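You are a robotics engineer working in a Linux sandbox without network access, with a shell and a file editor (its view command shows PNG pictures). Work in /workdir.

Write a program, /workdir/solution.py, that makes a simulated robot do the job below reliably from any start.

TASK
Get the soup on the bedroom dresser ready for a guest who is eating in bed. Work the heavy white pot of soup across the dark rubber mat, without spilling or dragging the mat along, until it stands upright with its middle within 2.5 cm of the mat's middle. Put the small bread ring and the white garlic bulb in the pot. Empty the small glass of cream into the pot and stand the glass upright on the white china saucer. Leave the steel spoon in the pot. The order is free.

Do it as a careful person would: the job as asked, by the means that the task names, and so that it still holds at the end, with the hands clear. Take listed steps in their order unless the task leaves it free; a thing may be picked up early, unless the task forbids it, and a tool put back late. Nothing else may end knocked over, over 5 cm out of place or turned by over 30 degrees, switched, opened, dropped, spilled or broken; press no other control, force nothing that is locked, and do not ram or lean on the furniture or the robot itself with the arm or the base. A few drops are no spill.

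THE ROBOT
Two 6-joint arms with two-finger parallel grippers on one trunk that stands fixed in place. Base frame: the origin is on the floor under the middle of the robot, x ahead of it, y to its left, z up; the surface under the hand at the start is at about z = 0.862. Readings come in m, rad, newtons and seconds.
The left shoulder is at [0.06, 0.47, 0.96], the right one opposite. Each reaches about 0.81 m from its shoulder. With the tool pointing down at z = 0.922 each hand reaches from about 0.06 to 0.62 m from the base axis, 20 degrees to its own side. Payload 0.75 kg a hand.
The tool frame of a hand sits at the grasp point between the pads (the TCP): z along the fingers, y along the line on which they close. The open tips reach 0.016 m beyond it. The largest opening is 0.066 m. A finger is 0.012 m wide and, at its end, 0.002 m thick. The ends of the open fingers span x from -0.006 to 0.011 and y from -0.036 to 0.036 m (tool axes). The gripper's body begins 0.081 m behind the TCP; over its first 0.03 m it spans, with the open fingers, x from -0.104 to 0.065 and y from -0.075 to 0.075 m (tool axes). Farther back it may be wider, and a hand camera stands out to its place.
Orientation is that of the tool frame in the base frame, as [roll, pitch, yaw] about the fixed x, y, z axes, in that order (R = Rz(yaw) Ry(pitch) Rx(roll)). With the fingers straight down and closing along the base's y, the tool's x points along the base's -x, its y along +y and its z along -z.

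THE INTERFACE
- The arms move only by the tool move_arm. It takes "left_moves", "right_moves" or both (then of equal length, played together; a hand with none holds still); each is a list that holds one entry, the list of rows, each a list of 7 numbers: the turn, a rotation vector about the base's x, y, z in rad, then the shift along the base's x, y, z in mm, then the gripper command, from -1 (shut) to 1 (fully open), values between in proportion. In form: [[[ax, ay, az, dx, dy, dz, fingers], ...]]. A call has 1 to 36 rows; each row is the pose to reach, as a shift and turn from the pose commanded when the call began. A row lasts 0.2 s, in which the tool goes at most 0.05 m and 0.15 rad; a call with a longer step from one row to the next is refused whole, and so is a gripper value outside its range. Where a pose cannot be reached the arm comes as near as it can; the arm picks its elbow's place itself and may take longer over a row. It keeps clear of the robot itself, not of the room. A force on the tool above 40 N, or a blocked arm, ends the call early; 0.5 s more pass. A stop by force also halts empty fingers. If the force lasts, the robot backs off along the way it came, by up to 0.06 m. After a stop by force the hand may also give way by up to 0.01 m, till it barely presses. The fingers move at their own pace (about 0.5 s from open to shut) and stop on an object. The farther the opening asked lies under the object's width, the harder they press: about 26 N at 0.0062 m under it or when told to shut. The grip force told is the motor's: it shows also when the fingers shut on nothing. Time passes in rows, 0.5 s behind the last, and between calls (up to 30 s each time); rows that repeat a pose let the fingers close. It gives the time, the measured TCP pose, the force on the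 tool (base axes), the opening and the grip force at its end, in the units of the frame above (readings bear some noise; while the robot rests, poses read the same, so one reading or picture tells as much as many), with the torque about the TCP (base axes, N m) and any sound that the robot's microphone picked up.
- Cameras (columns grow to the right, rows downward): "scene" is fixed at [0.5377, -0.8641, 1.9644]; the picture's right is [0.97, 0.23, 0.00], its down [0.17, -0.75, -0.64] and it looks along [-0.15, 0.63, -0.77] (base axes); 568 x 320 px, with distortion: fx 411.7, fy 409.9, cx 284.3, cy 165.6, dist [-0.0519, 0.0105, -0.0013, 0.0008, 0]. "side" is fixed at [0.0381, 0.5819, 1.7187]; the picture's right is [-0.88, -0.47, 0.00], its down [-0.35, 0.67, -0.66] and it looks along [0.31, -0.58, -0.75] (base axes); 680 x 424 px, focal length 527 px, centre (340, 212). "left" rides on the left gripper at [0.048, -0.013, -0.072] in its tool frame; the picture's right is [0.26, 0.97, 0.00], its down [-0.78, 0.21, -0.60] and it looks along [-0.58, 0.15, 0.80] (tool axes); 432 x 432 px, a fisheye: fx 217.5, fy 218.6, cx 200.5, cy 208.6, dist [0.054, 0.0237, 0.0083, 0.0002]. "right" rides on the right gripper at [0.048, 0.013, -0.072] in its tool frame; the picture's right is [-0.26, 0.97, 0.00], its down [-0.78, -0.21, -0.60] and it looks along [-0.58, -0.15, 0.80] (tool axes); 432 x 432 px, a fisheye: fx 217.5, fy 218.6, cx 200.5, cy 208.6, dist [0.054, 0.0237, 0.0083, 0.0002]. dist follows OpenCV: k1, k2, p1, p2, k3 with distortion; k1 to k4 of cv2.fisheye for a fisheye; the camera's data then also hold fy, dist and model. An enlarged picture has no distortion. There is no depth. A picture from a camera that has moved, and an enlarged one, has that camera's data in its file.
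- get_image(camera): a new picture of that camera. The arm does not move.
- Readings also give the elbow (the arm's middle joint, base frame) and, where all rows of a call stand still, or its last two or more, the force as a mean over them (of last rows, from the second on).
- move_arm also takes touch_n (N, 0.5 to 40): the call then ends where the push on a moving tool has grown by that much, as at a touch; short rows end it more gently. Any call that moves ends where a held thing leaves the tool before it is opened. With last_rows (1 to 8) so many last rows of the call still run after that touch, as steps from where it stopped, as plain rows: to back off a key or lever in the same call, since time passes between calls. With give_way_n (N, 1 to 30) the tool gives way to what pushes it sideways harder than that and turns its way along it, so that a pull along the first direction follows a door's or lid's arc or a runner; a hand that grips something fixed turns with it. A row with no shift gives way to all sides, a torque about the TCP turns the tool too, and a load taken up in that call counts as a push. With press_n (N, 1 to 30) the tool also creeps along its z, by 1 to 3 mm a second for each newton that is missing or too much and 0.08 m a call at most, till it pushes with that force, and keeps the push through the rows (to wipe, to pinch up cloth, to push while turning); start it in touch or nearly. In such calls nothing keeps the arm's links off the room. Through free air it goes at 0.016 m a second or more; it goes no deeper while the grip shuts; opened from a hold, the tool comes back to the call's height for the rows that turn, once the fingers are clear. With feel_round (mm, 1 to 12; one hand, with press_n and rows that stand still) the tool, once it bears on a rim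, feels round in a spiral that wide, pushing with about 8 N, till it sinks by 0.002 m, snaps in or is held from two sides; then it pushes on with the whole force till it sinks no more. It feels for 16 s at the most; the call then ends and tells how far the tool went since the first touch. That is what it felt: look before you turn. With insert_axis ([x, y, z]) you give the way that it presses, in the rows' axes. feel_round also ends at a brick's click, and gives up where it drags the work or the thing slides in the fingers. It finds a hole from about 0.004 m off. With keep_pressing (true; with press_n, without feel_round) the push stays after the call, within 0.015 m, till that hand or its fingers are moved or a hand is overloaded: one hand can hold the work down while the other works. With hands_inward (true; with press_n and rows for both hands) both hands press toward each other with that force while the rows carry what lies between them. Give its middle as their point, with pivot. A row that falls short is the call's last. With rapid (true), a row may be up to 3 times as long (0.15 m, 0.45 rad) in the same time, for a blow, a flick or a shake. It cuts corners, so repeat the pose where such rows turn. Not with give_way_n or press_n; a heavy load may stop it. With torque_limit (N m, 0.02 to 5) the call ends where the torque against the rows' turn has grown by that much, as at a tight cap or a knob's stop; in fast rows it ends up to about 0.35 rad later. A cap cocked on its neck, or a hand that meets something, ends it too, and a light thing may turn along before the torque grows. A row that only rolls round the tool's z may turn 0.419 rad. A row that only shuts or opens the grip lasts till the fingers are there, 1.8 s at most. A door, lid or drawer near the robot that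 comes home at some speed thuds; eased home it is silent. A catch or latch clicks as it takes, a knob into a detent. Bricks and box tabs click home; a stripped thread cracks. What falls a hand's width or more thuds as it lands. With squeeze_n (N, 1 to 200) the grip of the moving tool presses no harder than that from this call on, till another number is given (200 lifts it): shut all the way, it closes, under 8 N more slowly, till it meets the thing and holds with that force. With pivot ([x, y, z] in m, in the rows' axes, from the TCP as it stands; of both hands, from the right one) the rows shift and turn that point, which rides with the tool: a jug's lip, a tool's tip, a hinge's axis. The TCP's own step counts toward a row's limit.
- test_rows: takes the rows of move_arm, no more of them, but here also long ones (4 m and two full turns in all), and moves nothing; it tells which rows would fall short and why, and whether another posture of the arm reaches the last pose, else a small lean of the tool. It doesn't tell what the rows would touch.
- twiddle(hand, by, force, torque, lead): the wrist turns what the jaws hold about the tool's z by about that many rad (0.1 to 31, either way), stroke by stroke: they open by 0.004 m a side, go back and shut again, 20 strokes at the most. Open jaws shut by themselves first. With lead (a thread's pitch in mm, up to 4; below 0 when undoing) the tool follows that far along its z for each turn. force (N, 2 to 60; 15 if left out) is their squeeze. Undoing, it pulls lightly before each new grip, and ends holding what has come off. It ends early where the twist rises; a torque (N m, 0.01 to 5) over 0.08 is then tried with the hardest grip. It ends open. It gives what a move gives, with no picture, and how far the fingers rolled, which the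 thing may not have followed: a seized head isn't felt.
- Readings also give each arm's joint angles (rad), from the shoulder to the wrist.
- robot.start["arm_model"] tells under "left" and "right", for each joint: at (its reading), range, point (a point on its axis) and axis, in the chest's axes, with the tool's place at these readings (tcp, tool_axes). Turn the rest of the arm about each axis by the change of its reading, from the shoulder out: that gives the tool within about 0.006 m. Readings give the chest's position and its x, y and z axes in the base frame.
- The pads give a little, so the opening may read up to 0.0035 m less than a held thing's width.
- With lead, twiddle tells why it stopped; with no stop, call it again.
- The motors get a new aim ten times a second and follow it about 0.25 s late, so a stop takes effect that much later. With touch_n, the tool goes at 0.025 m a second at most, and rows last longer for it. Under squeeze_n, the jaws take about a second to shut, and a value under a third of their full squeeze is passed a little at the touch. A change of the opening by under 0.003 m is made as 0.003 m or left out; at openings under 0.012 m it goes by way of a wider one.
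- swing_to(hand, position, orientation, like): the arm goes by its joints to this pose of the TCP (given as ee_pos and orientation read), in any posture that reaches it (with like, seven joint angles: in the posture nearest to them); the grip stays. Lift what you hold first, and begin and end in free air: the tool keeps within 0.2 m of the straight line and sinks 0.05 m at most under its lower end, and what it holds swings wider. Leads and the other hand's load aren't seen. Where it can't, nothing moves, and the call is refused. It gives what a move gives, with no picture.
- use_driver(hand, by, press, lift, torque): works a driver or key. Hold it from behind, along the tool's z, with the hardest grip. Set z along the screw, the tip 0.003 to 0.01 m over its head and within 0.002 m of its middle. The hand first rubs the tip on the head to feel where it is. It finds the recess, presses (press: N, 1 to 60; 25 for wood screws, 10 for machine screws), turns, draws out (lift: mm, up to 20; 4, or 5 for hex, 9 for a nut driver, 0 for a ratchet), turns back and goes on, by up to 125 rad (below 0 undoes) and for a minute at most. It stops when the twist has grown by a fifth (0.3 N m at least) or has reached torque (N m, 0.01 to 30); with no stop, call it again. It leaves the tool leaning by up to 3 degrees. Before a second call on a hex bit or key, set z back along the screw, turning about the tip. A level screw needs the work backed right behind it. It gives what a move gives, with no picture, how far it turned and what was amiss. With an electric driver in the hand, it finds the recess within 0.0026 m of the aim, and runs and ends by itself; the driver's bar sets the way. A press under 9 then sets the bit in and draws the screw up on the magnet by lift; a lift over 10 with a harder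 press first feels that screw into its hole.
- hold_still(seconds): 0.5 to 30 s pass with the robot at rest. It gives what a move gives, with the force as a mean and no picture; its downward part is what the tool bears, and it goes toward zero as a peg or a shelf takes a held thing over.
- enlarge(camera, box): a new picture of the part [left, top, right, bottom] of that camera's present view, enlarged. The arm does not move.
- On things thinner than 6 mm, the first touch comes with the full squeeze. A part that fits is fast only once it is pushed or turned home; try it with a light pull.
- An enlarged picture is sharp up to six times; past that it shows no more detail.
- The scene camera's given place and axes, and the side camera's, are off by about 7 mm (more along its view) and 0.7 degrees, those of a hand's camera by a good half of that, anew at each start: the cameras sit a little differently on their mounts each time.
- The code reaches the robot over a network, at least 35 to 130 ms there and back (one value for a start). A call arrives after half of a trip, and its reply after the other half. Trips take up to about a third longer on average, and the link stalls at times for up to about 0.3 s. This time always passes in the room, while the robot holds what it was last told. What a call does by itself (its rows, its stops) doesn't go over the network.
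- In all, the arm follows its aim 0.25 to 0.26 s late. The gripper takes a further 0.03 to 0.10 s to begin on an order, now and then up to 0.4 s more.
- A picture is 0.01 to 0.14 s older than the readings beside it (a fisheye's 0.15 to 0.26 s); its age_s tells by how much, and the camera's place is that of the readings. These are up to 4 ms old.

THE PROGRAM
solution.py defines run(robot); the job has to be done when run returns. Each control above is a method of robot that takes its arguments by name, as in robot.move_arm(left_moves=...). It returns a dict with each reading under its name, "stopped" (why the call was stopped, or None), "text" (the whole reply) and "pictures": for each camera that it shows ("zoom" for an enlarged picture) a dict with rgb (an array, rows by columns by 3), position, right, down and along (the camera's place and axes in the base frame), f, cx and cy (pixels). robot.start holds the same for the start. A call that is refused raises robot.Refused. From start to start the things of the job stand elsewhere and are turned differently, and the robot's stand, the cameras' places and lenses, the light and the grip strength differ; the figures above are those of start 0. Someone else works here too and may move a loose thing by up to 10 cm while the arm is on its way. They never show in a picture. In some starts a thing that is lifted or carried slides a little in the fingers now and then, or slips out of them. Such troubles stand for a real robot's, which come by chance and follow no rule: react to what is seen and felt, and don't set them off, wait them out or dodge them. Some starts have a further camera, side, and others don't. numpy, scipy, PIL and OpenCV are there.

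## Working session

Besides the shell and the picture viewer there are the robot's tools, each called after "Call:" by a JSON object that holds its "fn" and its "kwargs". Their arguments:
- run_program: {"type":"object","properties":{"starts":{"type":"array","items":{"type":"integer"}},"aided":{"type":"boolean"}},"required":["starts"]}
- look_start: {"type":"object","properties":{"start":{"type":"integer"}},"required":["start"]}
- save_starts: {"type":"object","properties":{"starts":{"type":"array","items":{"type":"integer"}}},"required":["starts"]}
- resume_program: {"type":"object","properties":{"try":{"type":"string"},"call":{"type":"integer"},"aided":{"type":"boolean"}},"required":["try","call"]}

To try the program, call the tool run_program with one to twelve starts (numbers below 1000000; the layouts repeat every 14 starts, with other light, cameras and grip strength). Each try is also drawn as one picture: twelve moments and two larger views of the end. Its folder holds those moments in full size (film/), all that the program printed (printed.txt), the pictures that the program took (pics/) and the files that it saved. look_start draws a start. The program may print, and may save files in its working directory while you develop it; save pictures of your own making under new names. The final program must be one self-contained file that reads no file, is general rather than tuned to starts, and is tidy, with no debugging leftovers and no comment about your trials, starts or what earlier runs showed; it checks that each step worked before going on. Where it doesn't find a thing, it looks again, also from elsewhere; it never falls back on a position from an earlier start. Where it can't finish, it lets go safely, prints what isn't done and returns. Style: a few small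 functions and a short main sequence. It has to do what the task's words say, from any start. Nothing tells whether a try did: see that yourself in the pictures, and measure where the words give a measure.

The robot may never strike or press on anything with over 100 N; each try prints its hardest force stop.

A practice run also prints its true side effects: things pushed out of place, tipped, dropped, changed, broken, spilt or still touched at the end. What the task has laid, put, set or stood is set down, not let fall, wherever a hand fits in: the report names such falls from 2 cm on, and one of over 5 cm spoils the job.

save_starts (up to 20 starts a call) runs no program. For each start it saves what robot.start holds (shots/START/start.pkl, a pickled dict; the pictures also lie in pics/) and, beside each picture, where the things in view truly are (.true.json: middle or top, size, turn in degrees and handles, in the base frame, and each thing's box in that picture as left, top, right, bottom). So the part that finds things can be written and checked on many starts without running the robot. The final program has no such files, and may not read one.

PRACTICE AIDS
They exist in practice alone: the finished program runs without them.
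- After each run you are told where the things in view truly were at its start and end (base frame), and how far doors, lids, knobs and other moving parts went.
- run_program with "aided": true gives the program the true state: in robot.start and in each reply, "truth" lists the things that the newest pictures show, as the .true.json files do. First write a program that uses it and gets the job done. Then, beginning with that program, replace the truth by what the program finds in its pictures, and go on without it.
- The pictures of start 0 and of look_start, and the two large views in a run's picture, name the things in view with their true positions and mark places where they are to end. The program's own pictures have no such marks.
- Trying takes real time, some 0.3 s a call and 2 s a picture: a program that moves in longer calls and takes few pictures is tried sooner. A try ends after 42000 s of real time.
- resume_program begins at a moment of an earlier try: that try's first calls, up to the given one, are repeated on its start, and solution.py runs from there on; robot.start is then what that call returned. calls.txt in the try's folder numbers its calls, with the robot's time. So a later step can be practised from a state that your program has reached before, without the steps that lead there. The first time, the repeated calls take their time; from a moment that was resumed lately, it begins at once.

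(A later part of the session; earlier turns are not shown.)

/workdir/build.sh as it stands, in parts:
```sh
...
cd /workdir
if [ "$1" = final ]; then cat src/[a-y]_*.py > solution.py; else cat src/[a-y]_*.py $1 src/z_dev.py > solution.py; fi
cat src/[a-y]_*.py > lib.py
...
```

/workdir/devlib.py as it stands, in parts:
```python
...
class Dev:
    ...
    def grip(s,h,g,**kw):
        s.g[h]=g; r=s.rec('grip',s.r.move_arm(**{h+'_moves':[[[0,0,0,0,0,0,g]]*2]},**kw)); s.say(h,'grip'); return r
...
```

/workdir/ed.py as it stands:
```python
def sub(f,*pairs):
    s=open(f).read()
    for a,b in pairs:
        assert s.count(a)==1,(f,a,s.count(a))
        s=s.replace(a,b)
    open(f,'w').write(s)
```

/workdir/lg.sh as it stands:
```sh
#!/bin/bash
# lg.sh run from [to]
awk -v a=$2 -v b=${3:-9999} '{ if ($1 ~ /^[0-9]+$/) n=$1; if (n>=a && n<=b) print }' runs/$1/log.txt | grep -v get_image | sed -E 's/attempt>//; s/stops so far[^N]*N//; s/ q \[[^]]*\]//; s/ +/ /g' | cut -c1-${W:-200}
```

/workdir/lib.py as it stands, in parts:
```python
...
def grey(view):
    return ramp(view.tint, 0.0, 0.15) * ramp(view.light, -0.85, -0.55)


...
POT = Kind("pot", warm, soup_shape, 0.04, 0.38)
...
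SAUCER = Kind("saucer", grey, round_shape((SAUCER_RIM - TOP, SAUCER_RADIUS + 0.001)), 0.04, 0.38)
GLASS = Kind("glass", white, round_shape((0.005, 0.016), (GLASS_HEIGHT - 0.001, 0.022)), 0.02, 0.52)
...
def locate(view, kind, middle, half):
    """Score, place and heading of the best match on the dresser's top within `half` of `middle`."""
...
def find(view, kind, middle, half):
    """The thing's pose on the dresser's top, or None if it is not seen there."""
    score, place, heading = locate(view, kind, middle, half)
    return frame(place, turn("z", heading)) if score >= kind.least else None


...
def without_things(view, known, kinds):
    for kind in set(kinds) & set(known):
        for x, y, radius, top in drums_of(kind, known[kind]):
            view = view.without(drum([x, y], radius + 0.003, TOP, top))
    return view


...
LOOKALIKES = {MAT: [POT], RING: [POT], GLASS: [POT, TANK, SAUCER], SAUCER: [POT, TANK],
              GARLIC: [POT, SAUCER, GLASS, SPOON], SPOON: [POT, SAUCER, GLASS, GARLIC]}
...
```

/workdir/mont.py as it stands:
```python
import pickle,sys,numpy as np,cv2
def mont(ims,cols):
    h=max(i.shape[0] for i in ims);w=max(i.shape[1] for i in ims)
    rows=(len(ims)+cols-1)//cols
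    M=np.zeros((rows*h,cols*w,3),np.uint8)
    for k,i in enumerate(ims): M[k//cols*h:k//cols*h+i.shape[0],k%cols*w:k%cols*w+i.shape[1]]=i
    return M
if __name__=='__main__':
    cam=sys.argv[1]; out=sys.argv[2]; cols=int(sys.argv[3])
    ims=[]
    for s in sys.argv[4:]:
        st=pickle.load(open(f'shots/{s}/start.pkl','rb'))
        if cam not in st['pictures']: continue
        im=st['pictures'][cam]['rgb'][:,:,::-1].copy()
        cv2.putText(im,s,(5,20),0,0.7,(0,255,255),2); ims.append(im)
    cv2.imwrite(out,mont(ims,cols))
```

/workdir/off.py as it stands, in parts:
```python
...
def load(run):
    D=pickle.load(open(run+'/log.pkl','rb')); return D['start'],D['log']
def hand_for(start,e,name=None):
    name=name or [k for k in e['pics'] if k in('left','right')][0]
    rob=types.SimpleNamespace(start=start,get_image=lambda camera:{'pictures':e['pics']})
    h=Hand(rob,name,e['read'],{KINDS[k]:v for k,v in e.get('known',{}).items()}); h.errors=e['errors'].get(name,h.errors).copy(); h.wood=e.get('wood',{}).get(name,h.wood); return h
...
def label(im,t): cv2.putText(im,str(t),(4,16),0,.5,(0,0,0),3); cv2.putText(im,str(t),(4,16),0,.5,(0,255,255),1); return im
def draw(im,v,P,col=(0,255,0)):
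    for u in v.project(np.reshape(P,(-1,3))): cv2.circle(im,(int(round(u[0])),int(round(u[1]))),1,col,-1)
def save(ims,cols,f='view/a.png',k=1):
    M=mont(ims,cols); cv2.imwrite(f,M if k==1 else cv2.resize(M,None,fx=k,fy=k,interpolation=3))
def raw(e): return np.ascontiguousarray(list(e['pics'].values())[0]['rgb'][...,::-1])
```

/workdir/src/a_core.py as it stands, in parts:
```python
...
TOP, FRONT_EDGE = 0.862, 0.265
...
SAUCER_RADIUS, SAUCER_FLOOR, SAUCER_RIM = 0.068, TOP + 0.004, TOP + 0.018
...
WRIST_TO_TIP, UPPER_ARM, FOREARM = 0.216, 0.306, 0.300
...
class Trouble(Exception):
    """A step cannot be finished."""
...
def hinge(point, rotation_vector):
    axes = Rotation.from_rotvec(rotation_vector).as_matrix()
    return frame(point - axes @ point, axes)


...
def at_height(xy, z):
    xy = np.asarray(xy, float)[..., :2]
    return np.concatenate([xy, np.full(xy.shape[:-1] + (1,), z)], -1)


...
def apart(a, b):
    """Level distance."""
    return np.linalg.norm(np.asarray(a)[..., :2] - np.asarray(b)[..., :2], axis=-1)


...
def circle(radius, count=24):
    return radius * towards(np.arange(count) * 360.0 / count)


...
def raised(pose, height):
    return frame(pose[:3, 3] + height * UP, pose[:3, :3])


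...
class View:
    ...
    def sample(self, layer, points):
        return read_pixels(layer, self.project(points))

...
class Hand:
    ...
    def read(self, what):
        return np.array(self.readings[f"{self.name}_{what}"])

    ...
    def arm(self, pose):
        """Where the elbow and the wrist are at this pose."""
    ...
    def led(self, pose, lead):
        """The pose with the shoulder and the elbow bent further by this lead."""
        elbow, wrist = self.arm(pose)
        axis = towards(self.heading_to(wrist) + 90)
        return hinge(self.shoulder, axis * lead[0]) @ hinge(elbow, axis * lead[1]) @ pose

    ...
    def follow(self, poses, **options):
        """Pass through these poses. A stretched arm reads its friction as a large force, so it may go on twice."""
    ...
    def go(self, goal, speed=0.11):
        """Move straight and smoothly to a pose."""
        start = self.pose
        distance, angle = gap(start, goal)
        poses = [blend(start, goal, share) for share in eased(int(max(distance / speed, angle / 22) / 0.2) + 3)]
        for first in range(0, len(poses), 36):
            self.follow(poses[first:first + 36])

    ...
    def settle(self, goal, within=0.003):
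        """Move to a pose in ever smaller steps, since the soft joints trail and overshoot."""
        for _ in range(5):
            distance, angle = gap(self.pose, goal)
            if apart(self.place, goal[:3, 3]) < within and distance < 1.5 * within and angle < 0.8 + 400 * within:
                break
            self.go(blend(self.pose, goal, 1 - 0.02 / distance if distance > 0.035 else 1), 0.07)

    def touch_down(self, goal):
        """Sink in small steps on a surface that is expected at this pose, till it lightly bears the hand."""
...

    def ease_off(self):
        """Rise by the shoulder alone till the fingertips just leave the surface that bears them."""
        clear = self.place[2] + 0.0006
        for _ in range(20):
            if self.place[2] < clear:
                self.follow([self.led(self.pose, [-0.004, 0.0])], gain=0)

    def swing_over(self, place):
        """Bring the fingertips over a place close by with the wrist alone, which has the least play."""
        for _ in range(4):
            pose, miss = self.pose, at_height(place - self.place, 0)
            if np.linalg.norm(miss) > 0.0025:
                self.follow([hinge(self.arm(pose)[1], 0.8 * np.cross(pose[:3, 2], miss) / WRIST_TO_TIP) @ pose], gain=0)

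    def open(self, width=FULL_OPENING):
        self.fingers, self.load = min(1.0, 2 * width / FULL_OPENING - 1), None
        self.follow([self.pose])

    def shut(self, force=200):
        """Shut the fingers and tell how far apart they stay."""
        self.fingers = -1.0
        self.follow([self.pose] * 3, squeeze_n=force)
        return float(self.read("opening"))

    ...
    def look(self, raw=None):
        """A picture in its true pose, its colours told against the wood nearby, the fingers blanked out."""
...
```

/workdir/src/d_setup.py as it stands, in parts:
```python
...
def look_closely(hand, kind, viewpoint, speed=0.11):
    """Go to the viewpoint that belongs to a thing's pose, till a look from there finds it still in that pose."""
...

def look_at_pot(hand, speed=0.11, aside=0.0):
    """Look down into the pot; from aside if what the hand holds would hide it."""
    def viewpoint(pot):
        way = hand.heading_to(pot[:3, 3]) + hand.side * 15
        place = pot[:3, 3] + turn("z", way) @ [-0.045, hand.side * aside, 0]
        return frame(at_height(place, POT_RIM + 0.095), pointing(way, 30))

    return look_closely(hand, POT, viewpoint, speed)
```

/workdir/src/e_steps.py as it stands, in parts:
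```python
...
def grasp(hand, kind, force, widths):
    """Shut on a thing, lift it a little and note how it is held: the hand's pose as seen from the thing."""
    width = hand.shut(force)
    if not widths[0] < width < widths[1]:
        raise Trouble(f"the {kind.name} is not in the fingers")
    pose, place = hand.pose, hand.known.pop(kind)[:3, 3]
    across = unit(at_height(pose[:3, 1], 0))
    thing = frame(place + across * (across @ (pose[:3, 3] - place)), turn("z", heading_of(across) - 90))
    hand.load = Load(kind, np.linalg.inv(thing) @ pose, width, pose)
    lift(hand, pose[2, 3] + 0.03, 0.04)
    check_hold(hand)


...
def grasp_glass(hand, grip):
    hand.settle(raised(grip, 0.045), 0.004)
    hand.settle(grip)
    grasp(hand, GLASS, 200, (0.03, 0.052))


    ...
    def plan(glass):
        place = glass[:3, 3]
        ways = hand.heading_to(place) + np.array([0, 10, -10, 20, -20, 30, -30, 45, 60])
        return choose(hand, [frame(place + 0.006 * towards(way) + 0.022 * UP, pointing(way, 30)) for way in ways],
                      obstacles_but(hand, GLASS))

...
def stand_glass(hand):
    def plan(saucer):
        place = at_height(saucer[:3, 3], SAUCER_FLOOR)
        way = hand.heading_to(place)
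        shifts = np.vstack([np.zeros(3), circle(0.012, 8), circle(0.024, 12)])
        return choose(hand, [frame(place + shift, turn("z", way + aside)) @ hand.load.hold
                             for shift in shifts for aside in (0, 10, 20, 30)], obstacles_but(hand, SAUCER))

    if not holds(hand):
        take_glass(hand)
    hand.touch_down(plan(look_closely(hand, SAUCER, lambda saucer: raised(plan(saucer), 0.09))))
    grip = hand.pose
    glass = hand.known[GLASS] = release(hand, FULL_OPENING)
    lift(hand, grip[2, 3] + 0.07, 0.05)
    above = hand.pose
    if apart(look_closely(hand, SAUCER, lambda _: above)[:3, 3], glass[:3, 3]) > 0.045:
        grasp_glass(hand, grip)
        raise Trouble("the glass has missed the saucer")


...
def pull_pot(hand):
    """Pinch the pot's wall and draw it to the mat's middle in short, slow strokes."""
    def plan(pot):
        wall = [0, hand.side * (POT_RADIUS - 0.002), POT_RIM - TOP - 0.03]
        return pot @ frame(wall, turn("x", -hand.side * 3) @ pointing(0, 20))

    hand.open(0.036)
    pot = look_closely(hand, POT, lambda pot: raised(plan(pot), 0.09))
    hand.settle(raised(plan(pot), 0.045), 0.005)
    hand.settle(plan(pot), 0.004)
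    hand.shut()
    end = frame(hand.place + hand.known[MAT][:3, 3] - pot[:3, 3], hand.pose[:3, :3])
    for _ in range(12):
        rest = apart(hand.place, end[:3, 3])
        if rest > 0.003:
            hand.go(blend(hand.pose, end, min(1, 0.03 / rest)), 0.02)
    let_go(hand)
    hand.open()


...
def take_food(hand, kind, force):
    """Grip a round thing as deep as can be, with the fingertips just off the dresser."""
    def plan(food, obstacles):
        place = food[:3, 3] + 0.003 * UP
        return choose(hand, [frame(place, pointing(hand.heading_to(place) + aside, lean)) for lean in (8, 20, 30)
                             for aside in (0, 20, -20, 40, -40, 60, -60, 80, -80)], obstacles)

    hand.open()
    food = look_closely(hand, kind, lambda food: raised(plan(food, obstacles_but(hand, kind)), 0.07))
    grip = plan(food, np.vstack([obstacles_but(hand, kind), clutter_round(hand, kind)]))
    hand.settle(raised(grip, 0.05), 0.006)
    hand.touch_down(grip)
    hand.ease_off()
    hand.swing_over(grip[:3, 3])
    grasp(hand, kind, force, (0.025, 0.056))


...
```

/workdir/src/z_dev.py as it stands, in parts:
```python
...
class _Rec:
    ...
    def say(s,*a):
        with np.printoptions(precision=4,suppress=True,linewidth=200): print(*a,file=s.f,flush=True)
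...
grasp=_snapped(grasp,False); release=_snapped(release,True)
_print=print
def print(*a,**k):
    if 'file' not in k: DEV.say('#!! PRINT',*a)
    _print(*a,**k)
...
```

View /workdir/runs/012_start18/film.png

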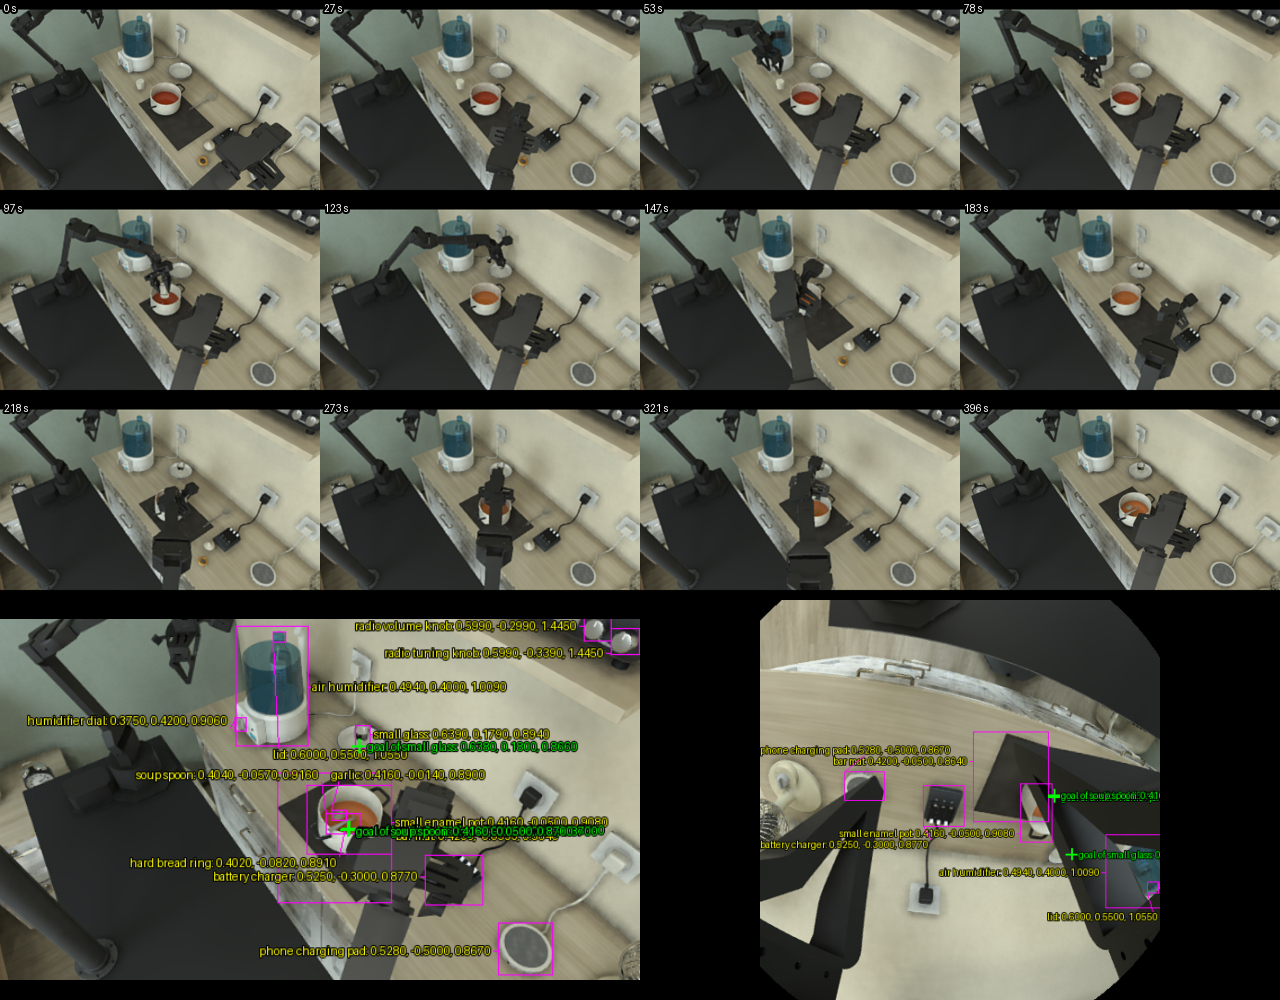

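```bash
cd /workdir && W=170 ./lg.sh 012_start24 170 213 | grep -v ease_off | sed 's/add_ring>take_food>//'; cat pv.py
```

```text
170 268.0 open r 1 d [0.0, 0.0, 0.0] tip [ 0.2696 -0.162 1.1748] e [0, 0, 0] F [2.0, 2.5, -7.9] o 0.0658 0.1
171 271.0 look_closely>travel r 12 d [52.2, -109.9, -167.1] tip [ 0.3189 -0.2768 1.026 ] e [-2, -4, 9] F [1.2, 2.0, 7.4] o 0.0658 0.0
172 273.2 look_closely>travel>settle r 8 d [-2.5, 0.1, -75.9] tip [ 0.3165 -0.2798 0.9501] e [-4, -6, -5] F [1.6, 0.4, 7.0] o 0.0658 0.0
173 274.6 look_closely>travel>settle r 4 d [0.1, 3.8, -19.8] tip [ 0.3171 -0.276 0.9291] e [-4, -3, -6] F [1.8, 1.0, 7.3] o 0.0658 0.0
# locate bread ring 0.96 [ 0.332 -0.2816] 0.0 err [-24. 29.] z 0.867 yaw 89.0 tilt 0
175 277.0 settle r 8 d [12.0, -7.8, -18.0] tip [ 0.3261 -0.2846 0.9082] e [-6, -3, -7] F [-5.1, -1.6, 4.3] o 0.0658 0.0
176 278.2 settle r 3 d [7.8, 4.5, 13.0] tip [ 0.3316 -0.2834 0.9108] e [0, -2, -4] F [-0.2, -2.2, -6.7] o 0.0658 0.1
177 279.6 touch_down>settle r 4 d [-4.8, -2.1, -28.4] tip [ 0.3322 -0.2821 0.8957] e [0, -1, 1] F [2.1, 1.0, 6.8] o 0.0658 0.2
178 281.0 touch_down r 4 d [-0.2, 0.5, -19.8] tip [ 0.3326 -0.2821 0.8752] e [1, -1, -1] F [1.9, 1.9, 7.4] o 0.0658 0.0
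179 281.9 touch_down r 1 d [-0.3, -0.2, -3.4] tip [ 0.3318 -0.2821 0.8711] e [-1, 0, -2] F [3.3, 1.2, 8.1] o 0.0658 0.1
180 282.7 touch_down r 1 d [-1.2, -0.9, -3.9] tip [ 0.3308 -0.2827 0.8674] e [-1, -1, -2] F [2.2, 1.3, 7.0] o 0.0658 0.1
181 283.5 touch_down r 1 d [-0.9, -0.7, -2.8] tip [ 0.3295 -0.2829 0.8643] e [-1, 0, -1] F [-0.8, 1.7, 4.7] o 0.0658 0.1
182 284.3 touch_down r 1 d [-1.1, -0.8, -3.7] tip [ 0.3301 -0.2833 0.8635] e [1, 0, 1] F [4.5, 5.1, 19.5] o 0.0658 0.1
194 294.1 swing_over r 1 d [1.4, 1.9, 0.3] tip [ 0.331 -0.2836 0.8662] e [-1, -2, 0] F [8.5, 5.5, -3.3] o 0.0658 0.1
195 299.3 grasp>shut r 3 d [0.0, 0.0, 0.0] tip [ 0.3315 -0.2823 0.8668] e [0, 1, 1] F [7.2, 7.3, -3.2] o 0.0 0.1
#!! PRINT add_ring: the bread ring is not in the fingers
196 300.3 let_go>open r 1 d [0.0, 0.0, 0.0] tip [ 0.3314 -0.2821 0.8668] e [0, 0, 0] F [7.7, 5.0, -3.7] o 0.0361 0.0
197 303.7 let_go>lift r 14 d [1.4, 1.1, 160.1] tip [ 0.3341 -0.2775 1.0219] e [3, 5, 0] F [1.1, 0.2, -10.5] o 0.0361 0.1
198 304.7 open r 1 d [0.0, 0.0, 0.0] tip [ 0.3342 -0.2775 1.0223] e [0, 0, 0] F [0.5, -1.5, -9.6] o 0.066 0.1
199 306.7 look_closely>travel r 7 d [-3.6, -5.1, -7.8] tip [ 0.331 -0.2811 1.0194] e [-1, 0, 2] F [11.2, 9.9, 5.6] o 0.066 0.1
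200 308.8 look_closely>travel>settle r 7 d [-2.5, -2.6, -71.5] tip [ 0.3286 -0.2848 0.958 ] e [-3, -3, 3] F [0.3, 1.6, 6.5] o 0.066 0.2
201 310.2 look_closely>travel>settle r 4 d [-0.8, 0.3, -27.7] tip [ 0.3273 -0.2859 0.9292] e [-5, -4, -6] F [1.5, 0.7, 7.4] o 0.066 0.0
# locate bread ring -0.01 [ 0.3949 -0.3324] 0.0 err [10. 2.] z 0.867 yaw 90.0 tilt 0
203 312.2 look_closely>sightings>travel>lift r 6 d [-1.4, -1.0, 96.6] tip [ 0.3248 -0.2862 1.0122] e [-2, 0, -5] F [-0.9, 1.0, -9.5] o 0.066 0.0
204 315.0 look_closely>sightings>travel r 11 d [-52.6, 121.2, 137.6] tip [ 0.2725 -0.1656 1.1553] e [3, 4, -5] F [-4.8, -13.4, -12.7] o 0.066 0.0
# locate bread ring 0.83 [ 0.3984 -0.3316] 0.0 err [13. 2.] z 0.867 yaw 90.0 tilt 0
206 319.1 look_closely>travel r 14 d [131.0, -164.2, -143.8] tip [ 0.4055 -0.3308 1.0175] e [7, 1, 1] F [-9.9, -3.2, -3.3] o 0.066 0.0
207 321.1 look_closely>travel>settle r 7 d [-9.8, -2.1, -67.3] tip [ 0.3995 -0.3336 0.954 ] e [-1, -2, -1] F [2.1, 0.2, 6.9] o 0.066 0.0
208 322.5 look_closely>travel>settle r 4 d [-4.9, 0.7, -22.8] tip [ 0.3944 -0.3346 0.9306] e [-4, -3, -4] F [3.0, 0.3, 6.8] o 0.066 0.1
# locate bread ring 0.98 [ 0.3956 -0.3331] 0.0 err [11. 1.] z 0.867 yaw 90.0 tilt 0
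210 324.1 settle r 4 d [-3.4, -0.0, -19.9] tip [ 0.3915 -0.3348 0.9107] e [-4, -2, -4] F [3.6, 0.4, 7.5] o 0.066 0.0
211 325.5 touch_down>settle r 4 d [0.9, 0.6, -19.7] tip [ 0.3912 -0.3339 0.8905] e [-4, -1, -5] F [3.1, 0.8, 6.2] o 0.066 0.1
212 326.9 touch_down>settle r 3 d [5.3, 1.1, 7.1] tip [ 0.3915 -0.3341 0.8901] e [-4, -1, -5] F [-7.9, -2.2, -1.8] o 0.066 0.0
213 328.1 touch_down>settle r 3 d [4.6, 1.2, 8.1] tip [ 0.396 -0.3329 0.8951] e [0, 0, 0] F [-7.1, -1.6, -7.4] o 0.066 0.1
from off import *
# pv.py run from to [cols] [scale] [cam]
st,L=load('runs/'+sys.argv[1]); a,b=int(sys.argv[2]),int(sys.argv[3]); cols=int(sys.argv[4]) if len(sys.argv)>4 else 4; k=float(sys.argv[5]) if len(sys.argv)>5 else .7
ims=[label(raw(e).copy(),'%d %s'%(e['n'],e['who'][:30])) for e in L if a<=e['n']<=b and (len(sys.argv)<7 or sys.argv[6] in e['pics'])]
save(ims,cols,k=k)
```

```bash
cd /workdir && cat off.py; cat bench.py | head -40
```

```text
"""offline helpers: rebuild views from a run's log.pkl"""
import pickle,types,sys,glob
from lib import *
from mont import mont
np.set_printoptions(precision=4,suppress=True,linewidth=200)
KINDS={k.name:k for k in globals().values() if isinstance(k,Kind)}
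def load(run):
    D=pickle.load(open(run+'/log.pkl','rb')); return D['start'],D['log']
def hand_for(start,e,name=None):
    name=name or [k for k in e['pics'] if k in('left','right')][0]
    rob=types.SimpleNamespace(start=start,get_image=lambda camera:{'pictures':e['pics']})
    h=Hand(rob,name,e['read'],{KINDS[k]:v for k,v in e.get('known',{}).items()}); h.errors=e['errors'].get(name,h.errors).copy(); h.wood=e.get('wood',{}).get(name,h.wood); return h
def tr(e,n): t=e['truth'][n]; return np.array(t.get('centre',t.get('top')))
def bgr(a): return np.ascontiguousarray(np.where(np.isnan(a),[255,0,255],a)[...,::-1]).clip(0,255).astype(np.uint8)
def label(im,t): cv2.putText(im,str(t),(4,16),0,.5,(0,0,0),3); cv2.putText(im,str(t),(4,16),0,.5,(0,255,255),1); return im
def draw(im,v,P,col=(0,255,0)):
    for u in v.project(np.reshape(P,(-1,3))): cv2.circle(im,(int(round(u[0])),int(round(u[1]))),1,col,-1)
def save(ims,cols,f='view/a.png',k=1):
    M=mont(ims,cols); cv2.imwrite(f,M if k==1 else cv2.resize(M,None,fx=k,fy=k,interpolation=3))
def raw(e): return np.ascontiguousarray(list(e['pics'].values())[0]['rgb'][...,::-1])
from off import *
import lib,multiprocessing as mp
TN={'pot':'small enamel pot','humidifier':'air humidifier','saucer':'saucer','glass':'small glass','garlic':'garlic','bread ring':'hard bread ring','spoon':'soup spoon'}
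def one(a):
    run,name=a; kind=KINDS[name]; st,L=load(run); R=[]
    side='left' if name in('glass','saucer','humidifier') else 'right'
    for e in L:
        mine=[l for l in e.get('loc',[]) if l[0]==name]
        lookout=side in e['pics'] and (e['who']=='snap' and 70<e['n']<92 or 'seek' in e['who'])and name not in('pot','humidifier')
        if 'calibrate' in e['who'] or not(mine or lookout): continue
        h=hand_for(st,e); v=h.look(); t=e['truth'][TN[name]]; p=tr(e,TN[name])+(.0655*towards(t['yaw']+90.) if kind is SPOON else 0)
        v=without_things(v,h.known,LOOKALIKES.get(kind,[]))
        if name!='pot' and apart(p,tr(e,TN['pot']))<.07 or '010_start25' in run and e['n']>97: continue
        s,q,hd=locate(v,kind,p,.02)
        cover=drum(p,{'saucer':.075,'pot':.08,'humidifier':.1}.get(name,.03),TOP,t.get('foot_top_z',[0,.885])[1]) if kind is not SPOON else np.vstack([drum(p,.03,TOP,TOP+.01),drum(p-.16*towards(t['yaw']+90.),.01,TOP,TOP+.01)])
        f,fq,_=locate(v.without(cover),kind,*(([.49,h.side*.2],[.22,.35]) if lookout else (p,.11)))
        R.append((run[5:],e['n'],lookout,s,*((q-p)[:2]*1e3),f,*fq[:2]))
    return R
if __name__=='__main__':
    runs=sorted(sum((glob.glob('runs/'+g+'_*') for g in sys.argv[1].split(',')),[]))
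    for name in sys.argv[2:]:
        with mp.Pool(2) as P: R=sum(P.map(one,[(r,name) for r in runs]),[])
        for lo in(True,False):
            X=[r for r in R if r[2]==lo]
            if not X: continue
            A=np.array([r[3:] for r in X]); ok=A[:,0]>0
            print(name,'lookout' if lo else 'close',len(X),'unseen',(~ok).sum(),'true',np.percentile(A[ok,0],[0,10,25,50,100]).round(2),'false',np.percentile(A[:,3],[50,90,100]).round(2),'err mean',A[ok,1:3].mean(0).round(1),'sd',A[ok,1:3].std(0).round(1))
            print('   low',[(r[0],r[1],round(float(r[3]),2)) for r in sorted([r for r in X if r[3]>0],key=lambda r:r[3])[:5]])
            print('   false',[(r[0],r[1],*np.round(r[6:],2).tolist()) for r in sorted(X,key=lambda r:-r[6])[:4]])
```

```bash
cd /workdir && cat > sc.py <<'E'
from off import *
ims=[]
for run in sorted(glob.glob('runs/009*')+glob.glob('runs/01*')):
    st,L=load(run)
    for e in L:
        if 'stand_glass' in e['who'] and not e.get('loc'):
            h=hand_for(st,e); v=h.look(); k=h.known[SAUCER][:3,3]
            v=without_things(v,h.known,LOOKALIKES[SAUCER])
            s,q,_=locate(v,SAUCER,k,.11)
            print(run[5:],e['n'],'%.2f'%s,((q-k)[:2]*1e3).round())
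            im=raw(e).copy(); draw(im,v,SAUCER.shape(k[None],0,v.eye,0)); ims.append(label(im,run[5:]))
save(ims[::3][:6],3,k=.7)
E
python3 sc.py
```

```text
009_start12 72 -0.35 [ 7. 14.]
009_start12 76 0.83 [4. 1.]
009_start2 72 -0.39 [13.  7.]
009_start2 76 0.79 [ 2. -1.]
009_start3 72 -0.40 [28.  2.]
009_start3 75 0.88 [ 1. -7.]
009_start5 71 -0.34 [  7. -10.]
009_start5 75 0.81 [ 6. -2.]
009_start6 71 -0.39 [17. 18.]
009_start6 75 0.88 [ 2. -0.]
009_start9 71 -0.35 [1. 6.]
009_start9 75 0.86 [ 4. -1.]
010_start16 77 -0.36 [13.  6.]
010_start21 76 -0.35 [19. 13.]
010_start24 73 -0.37 [9. 2.]
010_start25 71 -0.27 [ 7. 11.]
010_start26 75 -0.38 [37. -2.]
010_start27 78 -0.31 [-6. -1.]
011_start18 73 -0.37 [  7. -13.]
011_start24 71 0.53 [-4. -6.]
011_start25 73 -0.26 [ 8. 12.]
011_start3 78 -0.36 [26. 13.]
012_start18 74 -0.36 [19. 12.]
012_start24 73 -0.38 [18. 11.]
012_start25 71 -0.40 [ -7. -10.]
012_start3 73 -0.35 [18.  7.]
```

View /workdir/view/a.png

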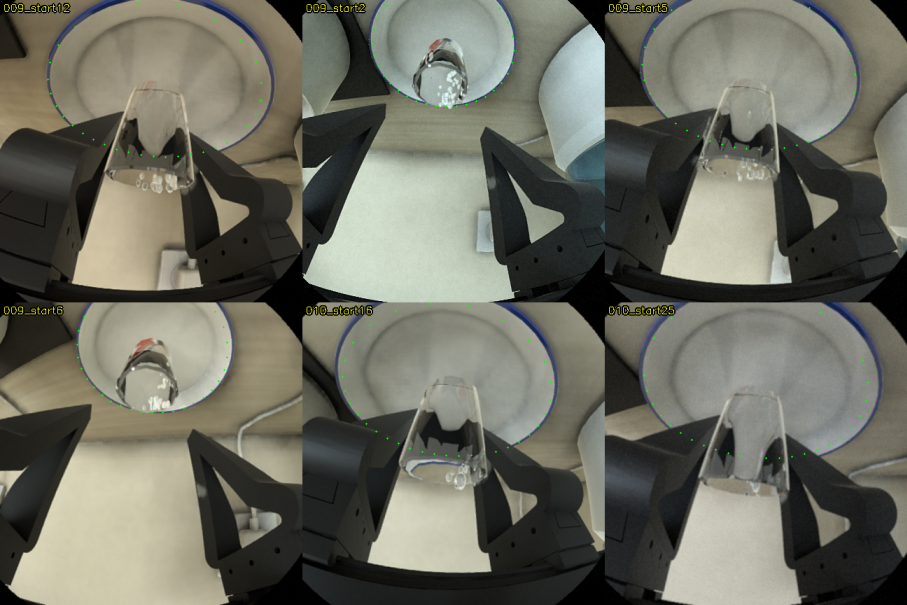

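```bash
cd /workdir && cat > sc.py <<'E'
from off import *
for run in sorted(glob.glob('runs/009*')+glob.glob('runs/01*')):
    st,L=load(run); o=[]
    e=[e for e in L if 'stand_glass' in e['who'] and not e.get('loc')][0]
    h=hand_for(st,e); v=h.look(); k=at_height(h.known[SAUCER][:3,3],SAUCER_FLOOR)
    for r in (.03,.045,.11):
        g=v.sample(grey(v),k+circle(r)); o+=['%.2f/%d t%.2f l%.2f'%(np.nanmean(g),np.isfinite(g).sum(),np.nanmedian(v.sample(v.tint,k+circle(r))),np.nanmedian(v.sample(v.light,k+circle(r))))]
    lay=grey(v); 
    for d in ([0,0],[.02,0],[0,.02],[-.02,0],[.04,0],[-.04,0]):
        kk=at_height(k[:2]+d,TOP)[None]
        dr=np.concatenate([v.sample(lay,SAUCER.shape(kk,0,v.eye,-m))-v.sample(lay,SAUCER.shape(kk,0,v.eye,m)) for m in (.04/6,.04/2.5)])
        o+=['%.2f/%.2f'%(np.nanmean(dr),np.isfinite(dr).mean(1).min())]
    print(run[5:],*o,sep='  ')
E
python3 sc.py
```

```text
009_start12  1.00/21 t0.17 l0.34  0.92/19 t0.15 l0.27  0.31/9 t0.03 l-0.05  0.34/0.50  0.11/0.50  0.11/0.38  0.51/0.38  0.02/0.34  0.27/0.31
009_start2  0.81/22 t0.12 l0.21  0.68/19 t0.11 l0.17  0.21/9 t0.05 l-0.34  0.37/0.53  0.22/0.56  -0.11/0.47  0.42/0.38  0.09/0.44  0.28/0.28
009_start3  0.98/24 t0.17 l0.46  0.88/23 t0.16 l0.36  0.18/8 t0.04 l-0.04  0.33/0.47  0.23/0.53  -0.11/0.34  0.53/0.38  0.13/0.53  0.46/0.38
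009_start5  0.94/23 t0.14 l0.37  0.81/20 t0.12 l0.29  0.30/8 t0.04 l-0.18  0.48/0.53  0.23/0.53  0.00/0.38  0.43/0.41  0.22/0.47  0.32/0.31
009_start6  0.95/21 t0.15 l0.23  0.85/19 t0.13 l0.22  0.30/6 t0.02 l-0.14  0.30/0.47  0.18/0.53  0.08/0.34  0.25/0.31  0.06/0.44  0.29/0.25
009_start9  0.94/23 t0.15 l0.23  0.84/19 t0.14 l0.23  0.26/8 t0.03 l-0.02  0.48/0.50  0.19/0.59  0.13/0.34  0.50/0.34  0.11/0.47  0.23/0.31
010_start16  0.79/19 t0.13 l0.18  0.62/18 t0.12 l0.12  0.32/7 t0.03 l-0.28  0.38/0.47  0.27/0.53  0.06/0.34  0.30/0.38  0.26/0.34  0.05/0.31
010_start21  0.91/22 t0.14 l0.45  0.86/19 t0.13 l0.41  0.27/8 t0.02 l-0.11  0.14/0.47  0.18/0.50  0.20/0.34  0.40/0.34  0.01/0.41  0.39/0.34
010_start24  1.00/21 t0.16 l0.20  0.93/19 t0.15 l0.16  0.38/7 t0.03 l0.06  0.43/0.50  0.21/0.59  0.26/0.38  0.49/0.41  -0.07/0.38  0.34/0.28
010_start25  0.92/23 t0.14 l0.27  0.90/20 t0.14 l0.25  0.36/8 t0.04 l-0.03  0.39/0.53  0.11/0.59  0.34/0.34  0.38/0.38  0.00/0.44  0.28/0.34
010_start26  0.87/24 t0.16 l0.27  0.78/21 t0.15 l0.23  0.37/7 t0.06 l-0.17  0.23/0.50  0.26/0.53  0.13/0.34  0.20/0.38  0.27/0.50  0.23/0.31
010_start27  0.72/22 t0.10 l0.26  0.61/20 t0.10 l0.22  0.24/8 t0.03 l-0.33  0.33/0.50  0.21/0.53  -0.09/0.50  0.33/0.41  0.15/0.34  0.27/0.34
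011_start18  0.83/23 t0.16 l0.20  0.78/20 t0.16 l0.16  0.42/7 t0.04 l0.01  0.35/0.47  0.19/0.56  0.02/0.34  0.29/0.38  0.08/0.44  0.18/0.34
011_start24  0.91/24 t0.15 l0.22  0.80/23 t0.15 l0.19  0.34/8 t0.03 l0.02  0.50/0.56  0.32/0.59  0.11/0.41  0.29/0.44  0.17/0.56  0.25/0.38
011_start25  0.92/23 t0.14 l0.26  0.90/20 t0.14 l0.26  0.20/8 t0.06 l-0.00  0.43/0.53  0.11/0.59  0.42/0.34  0.28/0.38  0.08/0.44  0.22/0.31
011_start3  0.61/23 t0.13 l0.33  0.59/20 t0.11 l0.25  0.48/6 t0.07 l-0.11  0.31/0.38  0.24/0.41  -0.04/0.28  0.29/0.25  0.22/0.44  -0.04/0.25
012_start18  0.66/21 t0.10 l-0.14  0.59/19 t0.09 l-0.17  0.16/7 t-0.01 l-0.22  0.48/0.50  0.20/0.50  0.13/0.31  0.34/0.31  -0.03/0.34  0.34/0.25
012_start24  0.97/21 t0.16 l0.17  0.85/20 t0.14 l0.16  0.04/7 t0.03 l-0.07  0.30/0.47  0.04/0.56  0.15/0.31  0.42/0.31  0.01/0.44  0.37/0.28
012_start25  0.93/24 t0.14 l0.31  0.88/23 t0.14 l0.29  0.21/10 t0.02 l-0.12  0.33/0.56  0.31/0.62  0.14/0.44  0.30/0.50  0.30/0.59  0.35/0.38
012_start3  0.89/22 t0.14 l0.37  0.75/20 t0.13 l0.28  0.27/7 t0.04 l-0.21  0.22/0.38  0.23/0.41  -0.01/0.31  0.24/0.28  0.09/0.41  0.41/0.28
```

```bash
cd /workdir && cp -r src src_012 && python3 - <<'E'
from ed import sub
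import re
s=open('src/a_core.py').read()
a=s.index('    def ease_off(self):'); b=s.index('    def open(self')
s=s[:a]+'''    def skim(self, goal):
        """Feel for the surface, then come down again till the fingertips barely reach it and can still shut.

        Only the shoulder lowers the hand and only the wrist steers it, so that no other joint's play comes in."""
        self.touch_down(goal)
        low = self.place[2] + 0.0015
        for height in (0.018, 0.009):
            self.go(raised(goal, height), 0.05)
        for _ in range(25):
            if self.place[2] > low:
                pose, miss = self.pose, at_height(goal[:3, 3] - self.place, 0)
                steering = hinge(self.arm(pose)[1], 0.6 * np.cross(pose[:3, 2], miss) / WRIST_TO_TIP)
                self.follow([self.led(steering @ pose, [0.003, 0.0])], gain=0)

'''+s[b:]
open('src/a_core.py','w').write(s)
sub('src/e_steps.py',('''    hand.touch_down(grip)
    hand.ease_off()
    hand.swing_over(grip[:3, 3])
''','''    check_in_place(hand, kind)
    hand.skim(grip)
'''),
('''    width = hand.shut(force)
    if not widths''','''    check_in_place(hand, kind)
    width = hand.shut(force)
    if not widths'''),
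('''    hand.settle(raised(grip, 0.045), 0.004)
    hand.settle(grip)
''','''    hand.settle(raised(grip, 0.045), 0.004)
    check_in_place(hand, GLASS)
    hand.settle(grip)
'''),
('''    hand.touch_down(plan(look_closely(hand, SAUCER, lambda saucer: raised(plan(saucer), 0.09))))
''','''    goal = plan(look_closely(hand, SAUCER, lambda saucer: raised(plan(saucer), 0.09)))
    hand.settle(raised(goal, 0.04), 0.005)
    check_in_place(hand, SAUCER)
    hand.touch_down(goal)
'''),
('''    hand.settle(raised(plan(pot), 0.045), 0.005)
    hand.settle(plan(pot), 0.004)
''','''    hand.settle(raised(plan(pot), 0.045), 0.005)
    check_in_place(hand, POT)
    hand.settle(plan(pot), 0.004)
    check_in_place(hand, POT)
'''))
sub('src/d_setup.py',('''def look_at_pot(''','''def check_in_place(hand, kind):
    """A last look before a thing is touched, since someone may have moved it meanwhile."""
    place = hand.known[kind][:3, 3]
    now = find(hand.look(), kind, place, 0.04)
    if now is None or apart(now[:3, 3], place) > 0.013:
        raise Trouble(f"the {kind.name} is no longer in its place")


def look_at_pot('''))
sub('src/z_dev.py',('_print=print','''_cip=check_in_place
def check_in_place(hand,kind):
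    k=hand.known[kind][:3,3]
    try: _cip(hand,kind); ok='ok'
    except Trouble as t:
        ok='FAIL'
        if not SOFT: raise
    finally:
        r=DEV.log[-1]['loc'][-1][3]; DEV.say('#C',kind.name,'z %.0f'%(1e3*(hand.place[2]-TOP)),'%.2f'%r[0],np.round((r[1]-k)[:2]*1e3),ok)
SOFT=True
_print=print'''))
E
./build.sh p0.py; python3 -c "import solution"
```

```text
(no output)
```

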